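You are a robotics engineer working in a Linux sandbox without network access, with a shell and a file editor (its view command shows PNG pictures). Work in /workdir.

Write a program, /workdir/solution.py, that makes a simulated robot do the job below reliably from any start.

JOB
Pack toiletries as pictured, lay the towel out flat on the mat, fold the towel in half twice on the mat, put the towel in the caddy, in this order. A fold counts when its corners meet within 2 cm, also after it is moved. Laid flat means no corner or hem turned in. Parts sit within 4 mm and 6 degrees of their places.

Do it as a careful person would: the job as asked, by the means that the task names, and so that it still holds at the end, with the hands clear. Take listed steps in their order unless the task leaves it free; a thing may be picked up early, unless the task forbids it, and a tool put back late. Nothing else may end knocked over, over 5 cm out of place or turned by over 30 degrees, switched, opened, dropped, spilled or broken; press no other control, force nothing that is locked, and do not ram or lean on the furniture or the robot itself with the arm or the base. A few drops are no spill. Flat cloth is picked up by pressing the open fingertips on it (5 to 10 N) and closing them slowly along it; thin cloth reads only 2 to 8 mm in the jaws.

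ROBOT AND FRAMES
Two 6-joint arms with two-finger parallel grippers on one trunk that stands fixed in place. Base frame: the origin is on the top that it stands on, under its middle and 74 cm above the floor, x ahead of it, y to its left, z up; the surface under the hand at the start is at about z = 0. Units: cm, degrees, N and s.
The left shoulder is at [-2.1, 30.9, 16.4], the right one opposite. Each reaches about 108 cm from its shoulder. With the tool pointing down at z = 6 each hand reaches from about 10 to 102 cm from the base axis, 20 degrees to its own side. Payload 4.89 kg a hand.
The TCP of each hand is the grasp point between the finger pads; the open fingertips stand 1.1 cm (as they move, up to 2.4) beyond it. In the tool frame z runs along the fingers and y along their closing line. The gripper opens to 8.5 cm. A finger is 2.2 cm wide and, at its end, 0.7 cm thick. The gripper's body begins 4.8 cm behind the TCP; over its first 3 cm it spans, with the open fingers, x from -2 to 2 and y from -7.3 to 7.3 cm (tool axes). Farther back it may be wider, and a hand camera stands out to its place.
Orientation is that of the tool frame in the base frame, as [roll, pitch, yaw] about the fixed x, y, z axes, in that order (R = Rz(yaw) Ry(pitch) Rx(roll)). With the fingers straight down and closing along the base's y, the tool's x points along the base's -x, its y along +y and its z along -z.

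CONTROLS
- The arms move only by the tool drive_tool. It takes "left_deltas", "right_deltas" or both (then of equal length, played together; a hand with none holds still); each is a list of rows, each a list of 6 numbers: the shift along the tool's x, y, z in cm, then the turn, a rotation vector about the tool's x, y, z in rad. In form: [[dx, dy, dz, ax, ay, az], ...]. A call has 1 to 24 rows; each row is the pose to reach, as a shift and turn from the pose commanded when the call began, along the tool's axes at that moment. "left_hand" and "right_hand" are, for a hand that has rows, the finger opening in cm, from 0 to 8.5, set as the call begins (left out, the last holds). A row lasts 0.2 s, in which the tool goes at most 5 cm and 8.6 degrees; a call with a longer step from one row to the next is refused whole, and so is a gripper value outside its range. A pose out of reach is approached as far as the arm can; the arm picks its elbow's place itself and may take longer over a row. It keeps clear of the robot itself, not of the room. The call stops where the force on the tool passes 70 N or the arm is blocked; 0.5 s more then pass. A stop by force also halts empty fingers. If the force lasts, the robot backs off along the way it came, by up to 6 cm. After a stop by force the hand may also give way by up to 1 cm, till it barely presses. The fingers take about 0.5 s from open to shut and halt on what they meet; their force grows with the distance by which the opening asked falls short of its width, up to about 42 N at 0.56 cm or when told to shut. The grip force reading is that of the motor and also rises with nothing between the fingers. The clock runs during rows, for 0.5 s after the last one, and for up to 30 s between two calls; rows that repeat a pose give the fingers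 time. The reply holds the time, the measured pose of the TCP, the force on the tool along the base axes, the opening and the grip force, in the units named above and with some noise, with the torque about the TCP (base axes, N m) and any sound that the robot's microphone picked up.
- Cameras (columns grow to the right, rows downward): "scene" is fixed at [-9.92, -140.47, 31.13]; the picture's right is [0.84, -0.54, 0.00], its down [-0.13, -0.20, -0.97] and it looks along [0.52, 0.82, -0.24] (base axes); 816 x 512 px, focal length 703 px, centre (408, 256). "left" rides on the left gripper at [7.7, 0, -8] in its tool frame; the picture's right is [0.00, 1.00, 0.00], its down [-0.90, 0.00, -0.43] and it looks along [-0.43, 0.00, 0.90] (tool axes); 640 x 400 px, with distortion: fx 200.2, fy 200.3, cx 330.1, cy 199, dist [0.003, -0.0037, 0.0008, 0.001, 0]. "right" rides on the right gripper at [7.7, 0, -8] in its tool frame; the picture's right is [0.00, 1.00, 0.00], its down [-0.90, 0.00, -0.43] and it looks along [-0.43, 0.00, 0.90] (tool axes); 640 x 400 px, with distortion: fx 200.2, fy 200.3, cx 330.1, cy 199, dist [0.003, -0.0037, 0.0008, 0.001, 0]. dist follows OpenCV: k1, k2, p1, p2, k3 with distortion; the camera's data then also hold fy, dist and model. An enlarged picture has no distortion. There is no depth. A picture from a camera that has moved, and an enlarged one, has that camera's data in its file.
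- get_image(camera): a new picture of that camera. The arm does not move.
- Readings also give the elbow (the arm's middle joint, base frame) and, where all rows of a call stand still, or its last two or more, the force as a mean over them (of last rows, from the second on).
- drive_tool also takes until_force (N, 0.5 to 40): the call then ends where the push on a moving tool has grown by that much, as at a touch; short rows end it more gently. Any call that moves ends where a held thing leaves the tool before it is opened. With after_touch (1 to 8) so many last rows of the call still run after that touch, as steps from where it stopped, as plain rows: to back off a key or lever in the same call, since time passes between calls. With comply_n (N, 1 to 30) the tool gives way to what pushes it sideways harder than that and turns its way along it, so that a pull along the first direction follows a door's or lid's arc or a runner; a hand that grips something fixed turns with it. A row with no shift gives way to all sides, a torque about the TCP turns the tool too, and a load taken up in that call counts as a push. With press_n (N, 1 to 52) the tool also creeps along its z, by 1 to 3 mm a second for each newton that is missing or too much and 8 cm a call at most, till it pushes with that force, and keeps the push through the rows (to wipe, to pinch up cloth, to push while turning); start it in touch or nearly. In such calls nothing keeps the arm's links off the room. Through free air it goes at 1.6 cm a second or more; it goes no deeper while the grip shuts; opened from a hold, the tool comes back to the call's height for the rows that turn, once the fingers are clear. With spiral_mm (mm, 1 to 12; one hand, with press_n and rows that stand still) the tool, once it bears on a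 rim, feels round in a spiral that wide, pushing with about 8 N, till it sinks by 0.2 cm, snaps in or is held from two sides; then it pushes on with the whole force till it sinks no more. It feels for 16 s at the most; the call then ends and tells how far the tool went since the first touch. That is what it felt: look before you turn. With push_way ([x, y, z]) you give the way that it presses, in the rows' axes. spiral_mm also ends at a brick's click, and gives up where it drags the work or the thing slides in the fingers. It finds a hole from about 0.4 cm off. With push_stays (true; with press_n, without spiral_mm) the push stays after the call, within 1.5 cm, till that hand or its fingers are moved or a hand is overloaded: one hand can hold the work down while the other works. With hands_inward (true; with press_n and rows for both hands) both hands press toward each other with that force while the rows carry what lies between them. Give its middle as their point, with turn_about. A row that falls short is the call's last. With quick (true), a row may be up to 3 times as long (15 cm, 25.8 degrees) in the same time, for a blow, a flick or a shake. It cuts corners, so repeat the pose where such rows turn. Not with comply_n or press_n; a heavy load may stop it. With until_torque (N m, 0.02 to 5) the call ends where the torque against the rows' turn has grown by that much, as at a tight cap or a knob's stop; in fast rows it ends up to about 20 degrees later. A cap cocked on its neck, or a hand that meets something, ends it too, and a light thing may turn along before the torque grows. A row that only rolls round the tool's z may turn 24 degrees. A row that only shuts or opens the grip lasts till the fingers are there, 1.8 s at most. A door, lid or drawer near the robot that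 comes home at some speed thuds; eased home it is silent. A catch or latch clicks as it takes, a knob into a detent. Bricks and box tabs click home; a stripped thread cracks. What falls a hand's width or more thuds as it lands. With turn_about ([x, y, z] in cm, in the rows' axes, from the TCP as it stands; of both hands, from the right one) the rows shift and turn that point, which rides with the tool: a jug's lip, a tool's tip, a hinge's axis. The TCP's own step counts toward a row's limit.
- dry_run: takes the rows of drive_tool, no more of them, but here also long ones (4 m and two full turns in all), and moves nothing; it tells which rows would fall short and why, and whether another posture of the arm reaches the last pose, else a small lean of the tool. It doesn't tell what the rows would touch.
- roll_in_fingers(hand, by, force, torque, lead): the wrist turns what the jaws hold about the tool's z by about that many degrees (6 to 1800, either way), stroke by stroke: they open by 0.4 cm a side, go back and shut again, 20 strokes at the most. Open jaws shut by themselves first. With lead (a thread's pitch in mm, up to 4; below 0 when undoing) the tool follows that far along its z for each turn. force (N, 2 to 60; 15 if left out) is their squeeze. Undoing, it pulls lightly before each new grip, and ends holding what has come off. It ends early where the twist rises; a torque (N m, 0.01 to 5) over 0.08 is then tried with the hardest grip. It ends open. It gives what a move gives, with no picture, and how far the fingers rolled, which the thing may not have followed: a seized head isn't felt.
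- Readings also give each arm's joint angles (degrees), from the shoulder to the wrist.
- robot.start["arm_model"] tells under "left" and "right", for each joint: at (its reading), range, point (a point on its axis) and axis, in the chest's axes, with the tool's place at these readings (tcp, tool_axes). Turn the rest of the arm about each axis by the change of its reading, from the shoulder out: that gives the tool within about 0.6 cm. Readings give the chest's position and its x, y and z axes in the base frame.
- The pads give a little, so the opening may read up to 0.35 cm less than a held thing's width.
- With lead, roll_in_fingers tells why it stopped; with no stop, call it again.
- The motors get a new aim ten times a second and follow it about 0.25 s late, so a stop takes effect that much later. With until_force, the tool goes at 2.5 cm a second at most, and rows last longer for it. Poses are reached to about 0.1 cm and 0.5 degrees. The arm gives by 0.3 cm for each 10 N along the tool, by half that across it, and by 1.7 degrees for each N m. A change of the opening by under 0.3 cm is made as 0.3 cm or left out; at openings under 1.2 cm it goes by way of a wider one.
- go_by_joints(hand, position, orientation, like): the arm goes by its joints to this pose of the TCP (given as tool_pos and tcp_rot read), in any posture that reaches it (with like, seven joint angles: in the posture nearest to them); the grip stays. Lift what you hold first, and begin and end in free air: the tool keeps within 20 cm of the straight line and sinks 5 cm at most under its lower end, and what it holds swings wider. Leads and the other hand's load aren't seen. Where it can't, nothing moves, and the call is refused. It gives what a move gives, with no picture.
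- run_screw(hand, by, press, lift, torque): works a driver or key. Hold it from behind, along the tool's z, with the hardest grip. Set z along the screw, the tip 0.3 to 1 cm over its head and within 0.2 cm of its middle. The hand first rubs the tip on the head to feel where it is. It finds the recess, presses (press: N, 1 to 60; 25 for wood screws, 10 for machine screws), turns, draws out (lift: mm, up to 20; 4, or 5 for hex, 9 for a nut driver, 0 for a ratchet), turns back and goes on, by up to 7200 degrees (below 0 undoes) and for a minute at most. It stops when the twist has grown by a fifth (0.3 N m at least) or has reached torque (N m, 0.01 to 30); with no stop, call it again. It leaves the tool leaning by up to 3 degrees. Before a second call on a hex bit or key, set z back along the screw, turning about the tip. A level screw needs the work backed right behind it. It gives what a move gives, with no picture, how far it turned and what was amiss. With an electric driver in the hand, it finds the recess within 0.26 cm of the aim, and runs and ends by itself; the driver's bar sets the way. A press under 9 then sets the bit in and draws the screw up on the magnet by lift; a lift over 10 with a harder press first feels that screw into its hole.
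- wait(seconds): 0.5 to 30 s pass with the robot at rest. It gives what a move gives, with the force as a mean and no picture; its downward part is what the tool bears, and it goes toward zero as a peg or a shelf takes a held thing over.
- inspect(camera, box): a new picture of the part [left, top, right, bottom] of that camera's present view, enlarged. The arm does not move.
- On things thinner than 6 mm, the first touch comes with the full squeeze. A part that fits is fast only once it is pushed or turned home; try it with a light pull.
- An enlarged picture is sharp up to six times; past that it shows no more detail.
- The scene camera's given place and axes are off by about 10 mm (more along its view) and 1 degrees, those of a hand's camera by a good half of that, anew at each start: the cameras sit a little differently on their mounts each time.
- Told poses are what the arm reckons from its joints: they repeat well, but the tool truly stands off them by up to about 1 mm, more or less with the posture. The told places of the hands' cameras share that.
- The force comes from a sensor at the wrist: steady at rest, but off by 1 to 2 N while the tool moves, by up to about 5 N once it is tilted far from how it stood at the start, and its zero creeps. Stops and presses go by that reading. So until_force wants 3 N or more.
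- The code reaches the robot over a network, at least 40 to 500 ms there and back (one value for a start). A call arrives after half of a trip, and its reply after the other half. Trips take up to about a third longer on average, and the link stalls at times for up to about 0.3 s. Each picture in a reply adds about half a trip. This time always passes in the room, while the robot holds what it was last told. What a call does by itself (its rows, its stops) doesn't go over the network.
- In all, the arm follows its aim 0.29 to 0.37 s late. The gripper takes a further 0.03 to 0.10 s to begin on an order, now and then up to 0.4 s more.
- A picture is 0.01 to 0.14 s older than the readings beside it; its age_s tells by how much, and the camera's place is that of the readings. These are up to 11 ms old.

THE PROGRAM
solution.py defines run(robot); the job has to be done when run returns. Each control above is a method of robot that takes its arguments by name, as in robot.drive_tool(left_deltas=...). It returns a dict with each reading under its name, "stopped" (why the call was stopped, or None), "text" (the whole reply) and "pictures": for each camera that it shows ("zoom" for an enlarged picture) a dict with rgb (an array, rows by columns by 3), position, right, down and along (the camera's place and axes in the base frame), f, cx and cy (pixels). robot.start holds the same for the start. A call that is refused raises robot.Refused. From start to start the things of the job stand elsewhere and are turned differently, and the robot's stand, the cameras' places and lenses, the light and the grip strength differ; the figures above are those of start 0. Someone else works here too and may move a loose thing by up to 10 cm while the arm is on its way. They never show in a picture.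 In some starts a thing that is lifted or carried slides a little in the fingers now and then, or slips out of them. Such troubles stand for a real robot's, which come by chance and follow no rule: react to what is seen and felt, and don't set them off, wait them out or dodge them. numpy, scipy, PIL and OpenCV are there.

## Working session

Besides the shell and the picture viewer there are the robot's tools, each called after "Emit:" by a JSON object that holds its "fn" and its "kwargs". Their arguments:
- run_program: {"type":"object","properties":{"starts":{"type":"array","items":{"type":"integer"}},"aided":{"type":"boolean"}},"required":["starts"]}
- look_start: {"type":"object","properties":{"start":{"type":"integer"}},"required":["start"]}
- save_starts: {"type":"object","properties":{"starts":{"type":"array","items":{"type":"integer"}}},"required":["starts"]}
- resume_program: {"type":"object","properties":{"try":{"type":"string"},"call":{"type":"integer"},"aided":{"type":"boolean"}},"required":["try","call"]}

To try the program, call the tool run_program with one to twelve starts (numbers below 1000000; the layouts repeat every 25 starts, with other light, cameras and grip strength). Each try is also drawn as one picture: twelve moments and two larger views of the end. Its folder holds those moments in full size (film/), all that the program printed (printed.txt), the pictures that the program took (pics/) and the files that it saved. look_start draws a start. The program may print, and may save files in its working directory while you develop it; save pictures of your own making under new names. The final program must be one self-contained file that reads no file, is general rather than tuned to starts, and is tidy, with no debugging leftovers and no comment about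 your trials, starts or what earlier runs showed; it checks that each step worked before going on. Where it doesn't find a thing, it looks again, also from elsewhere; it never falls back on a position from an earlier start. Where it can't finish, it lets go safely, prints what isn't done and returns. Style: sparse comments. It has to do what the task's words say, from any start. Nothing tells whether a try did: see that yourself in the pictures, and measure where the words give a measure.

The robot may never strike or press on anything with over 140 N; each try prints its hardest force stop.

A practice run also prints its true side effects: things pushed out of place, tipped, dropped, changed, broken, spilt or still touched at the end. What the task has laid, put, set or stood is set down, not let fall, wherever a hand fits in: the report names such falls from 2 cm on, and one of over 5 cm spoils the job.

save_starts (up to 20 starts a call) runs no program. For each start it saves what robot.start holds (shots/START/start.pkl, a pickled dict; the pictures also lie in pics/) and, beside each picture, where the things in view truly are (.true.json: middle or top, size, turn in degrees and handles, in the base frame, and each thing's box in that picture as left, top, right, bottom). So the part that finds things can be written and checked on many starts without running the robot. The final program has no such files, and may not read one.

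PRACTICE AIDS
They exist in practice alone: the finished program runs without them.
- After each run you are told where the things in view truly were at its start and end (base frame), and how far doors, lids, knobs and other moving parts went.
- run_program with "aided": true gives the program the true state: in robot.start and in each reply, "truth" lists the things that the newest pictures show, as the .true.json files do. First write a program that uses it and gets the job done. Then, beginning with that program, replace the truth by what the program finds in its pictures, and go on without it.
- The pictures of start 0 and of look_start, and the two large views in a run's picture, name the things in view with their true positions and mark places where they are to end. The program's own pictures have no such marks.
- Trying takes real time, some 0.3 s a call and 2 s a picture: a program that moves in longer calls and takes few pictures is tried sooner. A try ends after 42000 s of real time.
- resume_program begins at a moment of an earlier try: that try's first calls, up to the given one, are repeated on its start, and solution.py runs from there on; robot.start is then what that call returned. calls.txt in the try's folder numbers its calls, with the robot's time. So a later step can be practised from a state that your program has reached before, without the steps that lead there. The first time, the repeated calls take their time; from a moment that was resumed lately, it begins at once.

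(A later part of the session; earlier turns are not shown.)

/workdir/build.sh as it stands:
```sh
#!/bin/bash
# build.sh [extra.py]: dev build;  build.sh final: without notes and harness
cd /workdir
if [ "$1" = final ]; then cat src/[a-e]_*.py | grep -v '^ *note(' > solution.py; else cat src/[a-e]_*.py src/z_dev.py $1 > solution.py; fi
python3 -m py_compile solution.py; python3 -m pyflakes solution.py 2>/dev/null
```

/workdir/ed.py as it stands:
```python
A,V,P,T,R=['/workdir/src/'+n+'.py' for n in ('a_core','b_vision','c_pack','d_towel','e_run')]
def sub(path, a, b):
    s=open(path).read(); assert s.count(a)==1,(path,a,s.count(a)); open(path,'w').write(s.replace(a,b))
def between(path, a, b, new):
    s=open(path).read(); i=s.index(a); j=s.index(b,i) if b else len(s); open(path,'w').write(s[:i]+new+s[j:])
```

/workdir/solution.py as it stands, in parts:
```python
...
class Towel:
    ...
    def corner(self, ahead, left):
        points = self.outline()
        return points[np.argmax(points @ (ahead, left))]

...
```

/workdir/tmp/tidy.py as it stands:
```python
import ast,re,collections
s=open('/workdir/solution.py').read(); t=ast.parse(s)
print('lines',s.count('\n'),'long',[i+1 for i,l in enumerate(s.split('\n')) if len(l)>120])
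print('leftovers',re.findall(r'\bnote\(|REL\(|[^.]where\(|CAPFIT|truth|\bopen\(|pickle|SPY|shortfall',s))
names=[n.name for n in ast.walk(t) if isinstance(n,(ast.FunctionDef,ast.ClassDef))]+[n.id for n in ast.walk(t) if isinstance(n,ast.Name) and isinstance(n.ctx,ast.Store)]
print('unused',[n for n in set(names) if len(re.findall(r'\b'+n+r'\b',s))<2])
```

```bash
cd /workdir && cat src/d_towel.py
```

```text
# ---------------------------------------------------------------- the towel

CORNERS = np.array([(-1, 1), (-1, -1), (1, -1), (1, 1)])


class Towel:
    """The towel as one picture shows it. Places are (x, y) in a frame that lies on the table."""

    def __init__(self, view, base, level=0.5):
        self.view, self.base, self.level = view, base, level
        self.area = self.patch()
        self.stripes = self.area & view.mask(TEAL)
        expect(self.area.any())

    def patch(self):
        """The teal stripes and the white between them, which is brighter and warmer than the mat."""
        view = self.view
        teal = view.mask(TEAL) & view.silhouette([block(56, 90, 0, 0)], frame(30.5, self.base[1, 3] + 8))
        away = cv2.distanceTransform(1 - teal, cv2.DIST_L2, 3)
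        whiteness = cv2.GaussianBlur(view.log @ np.float32([2, 1, -2]), (0, 0), 0.8)
        plain = view.neutral & (view.hand == 0) & (away > 3)
        expect((plain & (away < 12)).sum() > 100)
        bright = np.percentile(whiteness[plain & (away < 12)], 85)
        dark = np.percentile(whiteness[plain & (away < 70)], 25)
        white = view.neutral & (whiteness > bright - np.clip(0.55 * (bright - dark), 0.3, 0.7))
        blend = (away < 5) & (abs(wrap(view.hue - TEAL.hue)) < TEAL.spread) & (view.saturation > 0.28)
        mask = cv2.morphologyEx(teal | (white | blend) & (view.hand == 0), cv2.MORPH_CLOSE, np.ones((7, 7)))
        count, labels = cv2.connectedComponents(opened(mask, 15))
        shares = np.bincount(labels[teal > 0], minlength=count)
        core = ((labels > 0) & (shares[labels] > 0.1 * teal.sum())).astype(np.uint8)
        return opened(mask & cv2.dilate(core, np.ones((15, 15))), 3)

    def centred(self):
        """The same in the towel's own frame, without white things that lie next to it."""
        pixels = np.argwhere(opened(self.stripes, 7))[:, ::-1]
        expect(len(pixels) > 100)
        (x, y), sides, yaw = cv2.minAreaRect(self.view.ground(pixels, 0)[:, :2].astype(np.float32))
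        self.base = nearest_turn(frame(x, y, 0, yaw + 90 * np.argmin(sides)), heading(self.base))
        self.area &= self.view.silhouette([block(min(sides) + 2.5, max(sides) + 10, 0, 0)], self.base)
        self.level = (0.5, 1.0, 1.8)[self.folds]
        corners = self.corners
        self.base = self.base @ frame(*corners.mean(0), 0, bearing(CORNERS[:, 1] @ corners) - 90)
        return self

    def is_cut_off(self):
        return self.area.sum() > self.area[1:-1, 1:-1].sum()

    def outline(self, level=None):
        contours, _ = cv2.findContours(self.area, cv2.RETR_EXTERNAL, cv2.CHAIN_APPROX_NONE)
        return apply(inv(self.base), self.view.ground(np.vstack(contours)[:, 0], level or self.level))[:, :2]

    def corner(self, ahead, left):
        points = self.outline()
        return points[np.argmax(points @ (ahead, left))]

    @property
    def corners(self):
        return np.array([self.corner(*signs) for signs in CORNERS])

    @property
    def ends(self):
        return norm(self.corners[[0, 1]] - self.corners[[3, 2]], axis=1)

    @property
    def edges(self):
        return norm(self.corners[[0, 3]] - self.corners[[1, 2]], axis=1)

    @property
    def folds(self):
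        return 0 if self.ends.max() > 20 else 1 if self.edges.max() > 35 else 2

    def width(self, left):
        """During the first fold: from a near corner to the crease, just inside the towel's end."""
        inward = (self.corner(-1, left) - self.outline(1.2)) * (-1, left)
        return inward[abs(inward[:, 1] - 4) < 2, 0].max(initial=0)

    def crease(self, left):
        """Folded once: how far ahead the crease runs near one end."""
        x, y = self.outline().T
        return np.median(x[(x > 3) & (abs(y - 17.5 * left) < 2)])

    def stagger(self, left):
        """Folded once: how far apart the two corners at one end lie, if both show in the outline."""
        return norm(self.corner(-1, 0.4 * left) - self.corner(-0.4, left))

    def miss(self):
        """During the second fold: how far ahead and left of its goal the upper half will end.
        Its first stripe tells, with the crease and the near hem."""
        across, along = np.arange(-3, 4, 0.05), np.arange(27, 12, -0.05)
        grid = np.stack(np.meshgrid(across, along, [2.8]), -1)[:, :, 0] + (*self.corner(-1, -1), 0)
        cloth, teal = (self.view.sample(mask, apply(self.base, grid)) for mask in (self.area, self.stripes))
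        on_cloth, on_teal = (mask[:, across > 2].mean(1) > 0.5 for mask in (cloth, teal))
        first = np.argmax(on_teal)
        last = first + np.argmin([*on_teal[first:first + 50], False])
        crease, hem = along[np.argmax(on_cloth)], across[np.argmax(cloth[-1])]
        stripe_end = across[-1 - np.argmin(teal[(3 * first + last) // 4, ::-1])]
        return np.array([0.58 * stripe_end + 0.72 * hem + 0.25, 1.32 * (along[last] - 17.8) - 0.65 * (crease - 21.8)])

    def from_above(self, image):
        """The image around the towel, a millimetre to the pixel; rows run along y."""
        grid = np.meshgrid(np.arange(-20, 20, 0.1), np.arange(-28, 28, 0.1), [self.level], indexing="ij")
        return self.view.sample(image, apply(self.base, np.stack(grid, -1)[:, :, 0]))

    def bare_end(self):
        """Folded twice: how much of the lower half's white end shows beyond the upper half's teal one."""
        white, teal = (self.from_above(mask)[160:240].argmax(1) for mask in (self.area, self.stripes))
        return np.percentile(teal - white, 90) / 10

    def open_end(self):
        """Folded twice: the width of the open end, which grows as the halves lie askew."""
        x, y = self.outline().T
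        return np.ptp(x[y < y.min() + 4])

    def tuck(self):
        """How far left a hem or corner is turned in, if any is: there the stripes' edges don't run straight."""
        inner = cv2.erode(self.from_above(self.area), np.ones((31 + 10 * self.folds, 31))) > 0
        stripes = self.from_above(self.view.log[..., 1] - self.view.log[..., 0])
        across, along = np.abs(np.gradient(cv2.GaussianBlur(stripes, (0, 0), 1.5)))
        edges = inner & (np.hypot(across, along) > 0.04)
        note("jog", 100 * (edges & (across > 0.7 * along)).sum() / (1 + edges.sum()))
        _, jogs = np.nonzero(edges & (across > 0.7 * along))
        return np.median(jogs) / 10 - 28 if len(jogs) > 0.02 * edges.sum() else None


def arc(start, end, height):
    """Points along a half ellipse."""
    angles = np.linspace(0, np.pi, 21)[1:, None]
    return start + np.subtract(end, start) * (1 - np.cos(angles)) / 2 + np.sin(angles) * (0, 0, height)


def lower_tip(base, x, z, lean, opening=1.5):
    """A hand that leans out along a frame's x, its lower fingertip at this place in the frame."""
    return base @ frame(x, 0, z, 0, lean) @ tool(-opening / 2, 0, tip_reach(opening), 90)


class Folder:
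    """Lays the towel on the mat, folds it twice and puts it in the caddy.

    Points are those of the fingertips, in the frame that the towel had at the last overview.
    """

    LEANING_REACH = 9.0

    def __init__(self, rig, packer):
        self.rig, self.packer = rig, packer
        self.mat = self.towel = self.near = self.far = None

    def run(self):
        self.calibrate_left(self.find_mat())
        arms = (self.rig.left, self.rig.right)
        self.near, self.far = arms if self.mat[1, 3] > 2 else arms[::-1]
        for turn in range(14):
            try:
                if self.advance(self.overview(), turn):
                    return
            except Setback:
                note("SETBACK", where())
                self.let_go()
        raise Unfinished("the towel would not lie as it should")

    def advance(self, towel, turn):
        """Takes the step that the towel's state calls for; tells whether it is in the caddy."""
        ends, edges, tuck = towel.ends, towel.edges, towel.tuck()
        note("sides", ends, edges, tuck, inv(self.mat) @ towel.base)
        if towel.folds == 0:
            note("STAGE flat")
            if self.slide_to(3, 1.8, 3):
                pass
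            elif ends.min() > 26.5 and edges.min() > 42.5 and tuck is None:
                self.fold_once()
            elif turn % 2:
                self.stretch()
            else:
                self.smooth()
        elif towel.folds == 1:
            note("STAGE once")
            if self.slide_to(-1.5, 4.5, 10):
                pass
            elif tuck is not None and abs(tuck) > 11:
                self.spread_corner(self.rig.left if tuck > 0 else self.rig.right)
            elif tuck is not None:
                self.turn_hem_out(towel.corners, 3 * (turn % 2))
            elif ends.max() < 15 and edges.max() < 46.3 and max(map(towel.stagger, (-1, 1))) < 3:
                self.fold_twice()
            else:
                raise Unfinished("the corners of the first fold don't meet")
        else:
            note("STAGE twice", towel.bare_end(), towel.open_end())
            if tuck is not None or towel.bare_end() > 2.8:
                self.turn_end_out(towel.corner(-1, -1), 15.5, 6.5)
            elif towel.open_end() < 15.5 and edges.max() < 25:
                return self.stow()
            else:
                raise Unfinished("the corners of the second fold don't meet")
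        return False

    # finding

    def find_mat(self):
        """Finds the mat with the right hand's camera; returns the view that shows it."""
        arm = self.rig.right
        for y in (min(self.packer.caddy[1, 3] + 55, 5), -30, 0, -55):
            arm.travel(tool(40, y, 32), 22, opening=8.5)
            view = arm.look()
            for rough, sighting in view.candidates(MAT):
                self.mat = fit([sighting], nearest_turn(rough @ frame(yaw=90), 0), ON_LEVEL)
                if sighting.agreement(self.mat) > 0.8 and sighting.misfit(self.mat) < 2:
                    note("mat", self.mat)
                    return view
        raise Unfinished("the mat was not found")

    def calibrate_left(self, right_view):
        arm = self.rig.left
        self.park(self.rig.right)
        for y in (self.mat[1, 3], self.mat[1, 3] - 3):
            views = [right_view]
            for pose in (tool(42, y + 20, 16, -90), tool(41, y + 4, 26), tool(42, y + 2, 22, 70)):
                arm.travel(pose, 26)
                views.append(arm.look())
            _, gap = calibrate(arm, views, {MAT: self.mat})
            note("left calibrated", gap)
            if gap < 2.5:
                return
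            arm.mount = np.eye(4)
        raise Unfinished("the left hand's camera did not show the mat clearly")

    def park(self, arm):
        y = self.mat[1, 3]
        arm.travel(tool(36, max(y + 50, 45), 32) if arm.side > 0 else tool(40, min(y - 45, -45), 28), 26)

    def overview(self):
        self.park(self.far)
        middle = self.mat @ frame(0, 4)
        for _ in range(3):
            self.near.travel(tool(np.clip(middle[0, 3] + 3, 33, 45), middle[1, 3], 28), 22, opening=8.5)
            self.towel = Towel(self.near.look(spot(middle)), self.mat).centred()
            if not self.towel.is_cut_off():
                break
            middle = self.towel.base
        return self.towel

    def look(self, arm):
        return Towel(arm.look(), self.towel.base, self.towel.level)

    def look_closely(self, arm, signs):
        """A corner's place as seen from where the hand is; it must lie where the overview showed it."""
        corner = self.look(arm).corner(*signs)
        note("closely", corner, corner - self.towel.corner(*signs))
        expect(norm(corner - self.towel.corner(*signs)) < 1.5)
        return corner

    # moving

    def tips(self, arm, point, turn, opening):
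        """With a turn of 90 the jaws close along x and the camera is on the outer side."""
        return arm.within_reach(self.towel.base @ tool(*point, -turn * arm.side)) @ frame(z=-tip_reach(opening))

    def approach(self, points, turn, opening):
        for arm in (self.near, self.far):
            if arm in points:
                arm.travel(self.tips(arm, points[arm], turn, opening), 22, opening=opening)

    def move(self, ways, turn, opening, step=4.0):
        """Moves the fingertips of each hand through its points, all hands together."""
        poses = {arm: [self.tips(arm, point, turn, opening) for point in way] for arm, way in ways.items()}
        paths = {arm: arm.path(*way, way[-1], step=step) for arm, way in poses.items()}
        expect(self.rig.drive(paths, opening=opening or None))

    def touch(self, places, level, turn, opening):
        ways = {arm: [(*place, level + 4), (*place, level + 1.2)] for arm, place in places.items()}
        self.move(ways, turn, opening, 3)
        for arm in places:
            arm.move(shifted(arm.pose, z=-3), step=0.4, until_force=3.5)

    def lift(self, arms, by):
        return self.rig.drive({arm: arm.path(*[shifted(arm.pose, z=by)] * 2) for arm in arms})

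    @property
    def bite(self):
        """The opening from which a pinch takes all layers."""
        return 6 if self.towel.folds else 4.8

    def pinch(self, places, turn):
        """Presses the open fingertips on the cloth and closes them along it."""
        self.touch(places, self.towel.level, turn, self.bite)
        self.rig.drive({arm: [arm.pose] * 2 for arm in places}, opening=0, press_n=7)
        self.lift(places, 0.6)
        if not self.has_all_layers(places):
            self.spread(places, self.bite)
            raise Setback

    def has_all_layers(self, arms):
        return all(arm.opening > (0.29, 0.63)[self.towel.folds] for arm in arms)

    def spread(self, arms, opening):
        """Undoes a pinch: the fingertips open while they press on the cloth."""
        for share in (0, 0.4, 0.7, 1):
            self.rig.drive({arm: [arm.pose] * 4 for arm in arms}, opening=share * opening, press_n=7)

    def let_go(self):
        arms = (self.near, self.far)
        self.rig.drive({arm: [arm.pose] for arm in arms}, opening=4.8)
        self.lift(arms, 4)

    # laying out

    def slide_to(self, ahead, slack, skew):
        """Unless the towel lies about there on the mat, both hands draw it there."""
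        goal = self.mat @ frame(ahead, 0.5)
        if apart(goal, self.towel.base) < slack and abs(heading(goal) - heading(self.towel.base)) < skew:
            return False
        left, beyond = (13, 0) if self.towel.folds else (7, 2.4)
        self.draw({self.rig.left: (0, left), self.rig.right: (0, left - 26.5)}, goal, beyond)
        return True

    def draw(self, places, goal, beyond=0.0, outward=0.0):
        """Slides the towel to the goal under fingertips that press on it.
        Its hems lag behind, which going beyond the goal and back makes up for."""
        self.approach({arm: (*place, 7) for arm, place in places.items()}, 90, 7.5)
        self.touch(places, self.towel.level, 90, 7.5)
        paths = {}
        for arm in places:
            end = goal @ frame(0, outward * arm.side) @ inv(self.towel.base) @ arm.pose
            past = shifted(end, *beyond * unit(spot(end) - spot(arm.pose)))
            paths[arm] = arm.path(past, past, past, end, end, step=1.2)
        self.rig.drive(paths, press_n=5)
        self.lift(places, 5)

    def stretch(self):
        """Both hands draw each long hem taut."""
        for ahead in (-1, 1):
            places = {arm: (8.5 * ahead, 17 * arm.side) for arm in (self.near, self.far)}
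            self.draw(places, self.towel.base @ frame(0.8 * ahead), outward=1.2)

    def smooth(self):
        """Strokes from the middle out past the corners, just above the cloth."""
        arms = (self.near, self.far)
        self.approach({arm: (0, 11 * arm.side, 6) for arm in arms}, 0, 1.5)
        for ahead in (-1, 1):
            stroke = np.array([(3, 11, 4), (3, 11, 0.9), (14, 22, 0.9), (14, 22, 4)])
            self.move({arm: stroke * (ahead * arm.side, arm.side, 1) for arm in arms}, 0, 1.5, 1.5)

    # folding

    def fold_once(self):
        """Both hands bring the far corners onto the near ones, a little to the right of them:
        the second fold shifts the inner layers back."""
        towel, arms = self.towel, (self.near, self.far)
        self.approach({arm: (*towel.corner(1, arm.side) - (6, 7 * arm.side), 5) for arm in arms}, 90, self.bite)
        grips = {arm: self.look_closely(arm, (1, arm.side)) - (2.75, 2.4 * arm.side) for arm in arms}
        self.pinch(grips, 90)
        along_ends = unit(CORNERS[:, 0] @ towel.corners)
        holds = {self.rig.left: 6.1 * along_ends - (0, 2.83), self.rig.right: 7.05 * along_ends + (0, 1.76)}

        def aim(arm, hand):
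            held = self.look(arm)
            corner, width = held.corner(-1, arm.side), held.width(arm.side)
            note("WIDTH", arm.name[0], hand - corner, width)
            goal = corner + holds[arm]
            return corner, goal + (0.6 * (hand[0] - 2 * (width - 13.5) - goal[0]), 0)

        ends = {arm: towel.corner(-1, arm.side) + holds[arm] + (2, 0) for arm in arms}
        corners = self.bring_over(grips, ends, aim, 90, (0.8, 3.1, 6))
        self.let_go()
        self.turn_hem_out([corners[self.rig.left], corners[self.rig.right]])

    def fold_twice(self):
        """One hand brings the left end onto the right one."""
        towel, arm = self.towel, self.near
        self.approach({arm: (*towel.corner(-1, 1) + (7, -4.2), 6)}, 0, self.bite)
        grip = (towel.crease(1) - 6.7, self.look_closely(arm, (-0.4, 1))[1] - 4.2)
        self.pinch({arm: grip}, 0)
        ahead = towel.crease(-1) - 6.93 - towel.corner(-1, -1)[0]

        def aim(arm, hand):
            held = self.look(arm)
            corner = held.corner(-1, -1)
            note("WIDTH", hand - corner, held.miss(), ahead)
            x, y = hand - corner - held.miss()
            return corner, corner + (ahead + np.clip((x - ahead) / 2, -1, 0.6), np.clip(y, 8, 13.7))

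        corners = self.bring_over({arm: grip}, {arm: towel.corner(-1, -1) + (ahead, 12.4)}, aim, 0, (1.2, 5.1, 9))
        self.let_go()
        hand = apply(inv(towel.base), spot(arm.pose))
        self.turn_end_out(corners[arm], max(15.5, hand[1] - corners[arm][1] + 4.7), 2.5)

    def bring_over(self, grips, ends, aim, turn, heights):
        """Swings the held edge over and swings again till the crease lies right.

        aim tells, for a hand at a place, the corner that it goes to and where the hand should be.
        """
        low, high, bow = heights
        ways = {arm: arc((*grips[arm], low), (*end, high), bow) for arm, end in ends.items()}
        self.move(ways, turn, 0)
        if not self.has_all_layers(ways):
            self.move({arm: [*way[::-1], (*grips[arm], low)] for arm, way in ways.items()}, turn, 0)
            self.spread(ways, self.bite)
            raise Setback
        for _ in range(5):
            aims = {arm: aim(arm, way[-1, :2]) for arm, way in ways.items()}
            shifts = {arm: np.append(aims[arm][1] - way[-1, :2], 0) for arm, way in ways.items()}
            error = max(map(norm, shifts.values()))
            if error > 5:
                break
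            back = 11 if error > 0.3 else 1
            self.move({arm: [*way[:-back - 1:-1], *way[-back:] + shifts[arm]] for arm, way in ways.items()}, turn, 0)
            ways = {arm: way + shifts[arm] for arm, way in ways.items()}
            if back == 1:
                break
        return {arm: corner for arm, (corner, _) in aims.items()}

    def turn_hem_out(self, corners, inset=0):
        """A hem that was pinched from above falls back on the fold; the fingers catch its edge and lift it over."""
        stroke = [(11.3, 7), (11.3, 2.3), (10.3, 1.5), (6.8, 1.5), (5.5, 2.4), (4, 2.9), (0.5, 2.9), (0.5, 6)]
        starts = {self.rig.left: corners[0] - (0, 7.7 + inset), self.rig.right: corners[1] + (0, 6.5 + inset)}
        self.rake({arm: [(x + ahead, y, z) for ahead, z in stroke] for arm, (x, y) in starts.items()}, 0, 8)

    def spread_corner(self, arm):
        """A pinch may leave a kink that no stroke opens; it is spread from behind, toward the corner."""
        x, y = self.towel.corner(-1, arm.side) + (6, -4.5 * arm.side)
        if arm is self.far:
            self.park(self.near)
        self.rake({arm: [(x + 3, y, 6), (x + 3, y, 2.2), (x, y, 1.9), (x, y, 1.3)]}, 125, 0)
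        self.spread([arm], 5.5)
        self.lift([arm], 5)

    def turn_end_out(self, corner, landing, opening):
        """The fingers come down behind the end that lies turned back, and roll it over."""
        stroke = [(landing + 1.5, 8), (landing, 3), (9, 2.8), (6.5, 3.8), (3, 4), (3, 8)]
        self.rake({self.near: [(*corner + (6.7, left), z) for left, z in stroke]}, 90, opening)

    def rake(self, ways, turn, opening):
        if any(arm.pose[2, 3] > 16 for arm in ways):
            self.approach({arm: way[0] for arm, way in ways.items()}, turn, opening)
        self.move({arm: way[:1] for arm, way in ways.items()}, turn, opening)
        self.move(ways, turn, opening, 0.9)

    # stowing

    def stow(self):
        """Hanging would shift the layers, so the right hand leads the towel into the bay by its crease."""
        arm, place, settled = self.rig.right, self.towel.base, False
        self.park(self.rig.left)
        for _ in range(8):
            middle = self.bay if apart(place, self.bay) < 10 else place
            arm.travel(arm.within_reach(middle @ tool(0, 1, 19, 90)), opening=7.5)
            view = arm.look()
            if apart(place, self.bay) < 15:
                self.packer.follow_caddy(view)
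            self.towel = Towel(view, place).centred()
            if self.towel.folds < 2:
                raise Unfinished("the towel has come unfolded")
            place = self.towel.base
            distance, skew = apart(place, self.bay), norm(turn_between(place, self.bay))
            note("STAGE stow", inv(self.bay) @ place, self.towel.corners, REL("seen", place))
            if settled and distance < 1.3 and skew < 8:
                note("STAGE stowed")
                return True
            if distance < 9 and skew < 45:
                place, settled = self.bay, True
                self.draw({arm: (0, 0)}, place)
            elif place[1, 3] > self.LEANING_REACH:
                place = frame(34, self.LEANING_REACH - 1.5, 0, 5)
                self.draw({arm: (0, 0)}, place)
            else:
                if self.take_crease():
                    place = self.lead_in()
                arm.stay(2, opening=4)
                arm.move(arm.pose @ frame(z=-6), step=1)
        raise Unfinished("the towel would not go into the caddy")

    @property
    def bay(self):
        return self.packer.caddy @ frame(-4.7, 0, 0, -90)

    def take_crease(self):
        """Gets one finger under the round crease and shuts the other on it; tells whether four layers are held."""
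        arm, outline = self.rig.right, self.towel.outline()
        crease = self.towel.base @ frame(0, outline[abs(outline[:, 0]) < 1.5, 1].max(), 0, 90)
        arm.travel(lower_tip(crease, 3, 3, 45, 6), 9, opening=6)
        arm.move(lower_tip(crease, 1, 0.65, 45, 6), lower_tip(crease, -1.6, 0.65, 45, 6), step=0.4)
        for opening, *place in ((4, -1.6, 0.8, 45), (2.5, -1.8, 1, 38), (0, -2.2, 1.3, 25)):
            arm.move(lower_tip(crease, *place, max(opening, 1.5)), opening=opening)
        arm.move(lower_tip(crease, -2.5, 3, 25), step=0.4)
        note(REL(f"pinched {arm.opening}", self.towel.base))
        return arm.opening > 0.7

    def lead_in(self):
        """The towel's open end stays down like a sledge: it is swung round, drawn over the rim and swung square.
        Returns about where the towel lies in the end."""
        arm, sledge = self.rig.right, self.towel.base @ frame(0, -4.5, 0, 90)
        for share, lean in ((0.35, 25), (1, 0)):
            goal = self.packer.caddy @ frame(-7.8, yaw=6)
            way = spot(goal) - spot(sledge)
            swing = [frame(*spot(sledge), yaw) for yaw in np.linspace(heading(sledge), bearing(way), 3)]
            sledge = shifted(swing[-1], *share * way)
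            if not self.lead([*swing, sledge], lean):
                break
            note(REL(f"led {share}", sledge @ frame(yaw=-90)))
            if share < 1:
                self.packer.follow_caddy(arm.look())
                note("caddy", self.packer.caddy)
        else:
            self.lead([sledge, goal], 0)
        crease = frame(*apply(arm.pose, (0, 0, tip_reach(1)))[:2], 0, heading(arm.pose) - 90)
        arm.move(arm.within_reach(lower_tip(crease, 2.7, 3.8, 10)), step=1)
        return crease @ frame(-5, yaw=-90)

    def lead(self, stops, lean):
        """Takes the sledge through these poses while the hand comes upright from its lean."""
        arm = self.rig.right
        way = [pose for a, b in zip(stops, stops[1:]) for pose in line(a, b, 1.4)]
        return arm.move(*(arm.within_reach(lower_tip(pose, 12, 8.5, max(0, lean - 2 * row)))
                          for row, pose in enumerate(way)), step=1.7)
```

```bash
cd /workdir && cat > tmp/e.py <<'EOF'
from ed import *
sub(T, '''        Its first stripe tells, with the crease and the near hem."""''', '''        Its first stripe tells, with the crease, the near hem and the slant of the lower end."""''')
sub(T, '''        return np.array([0.58 * stripe_end + 0.72 * hem + 0.25, 1.32 * (along[last] - 17.8) - 0.65 * (crease - 21.8)])
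''', '''        slant = np.clip(self.corner(-1, -1)[1] - self.corner(1, -1)[1], -0.2, 1.2)
        left = 1.32 * (along[last] - 17.8) - 0.65 * (crease - 21.8) + 0.45 * slant
        return np.array([0.58 * stripe_end + 0.72 * hem + 0.25, left])
''')
EOF
PYTHONPATH=. python3 tmp/e.py; ./build.sh final; python3 tmp/tidy.py; diff solution.py tmp/final_156.py; python3 -c "import ast;ast.parse(open('solution.py').read())"
```

```text
lines 1437 long []
leftovers ['gwhere(', 'gwhere(']
unused []
998c998
<         Its first stripe tells, with the crease, the near hem and the slant of the lower end."""
---
>         Its first stripe tells, with the crease and the near hem."""
1007,1009c1007
<         slant = np.clip(self.corner(-1, -1)[1] - self.corner(1, -1)[1], -0.2, 1.2)
<         left = 1.32 * (along[last] - 17.8) - 0.65 * (crease - 21.8) + 0.45 * slant
<         return np.array([0.58 * stripe_end + 0.72 * hem + 0.25, left])
---
>         return np.array([0.58 * stripe_end + 0.72 * hem + 0.25, 1.32 * (along[last] - 17.8) - 0.65 * (crease - 21.8)])
```

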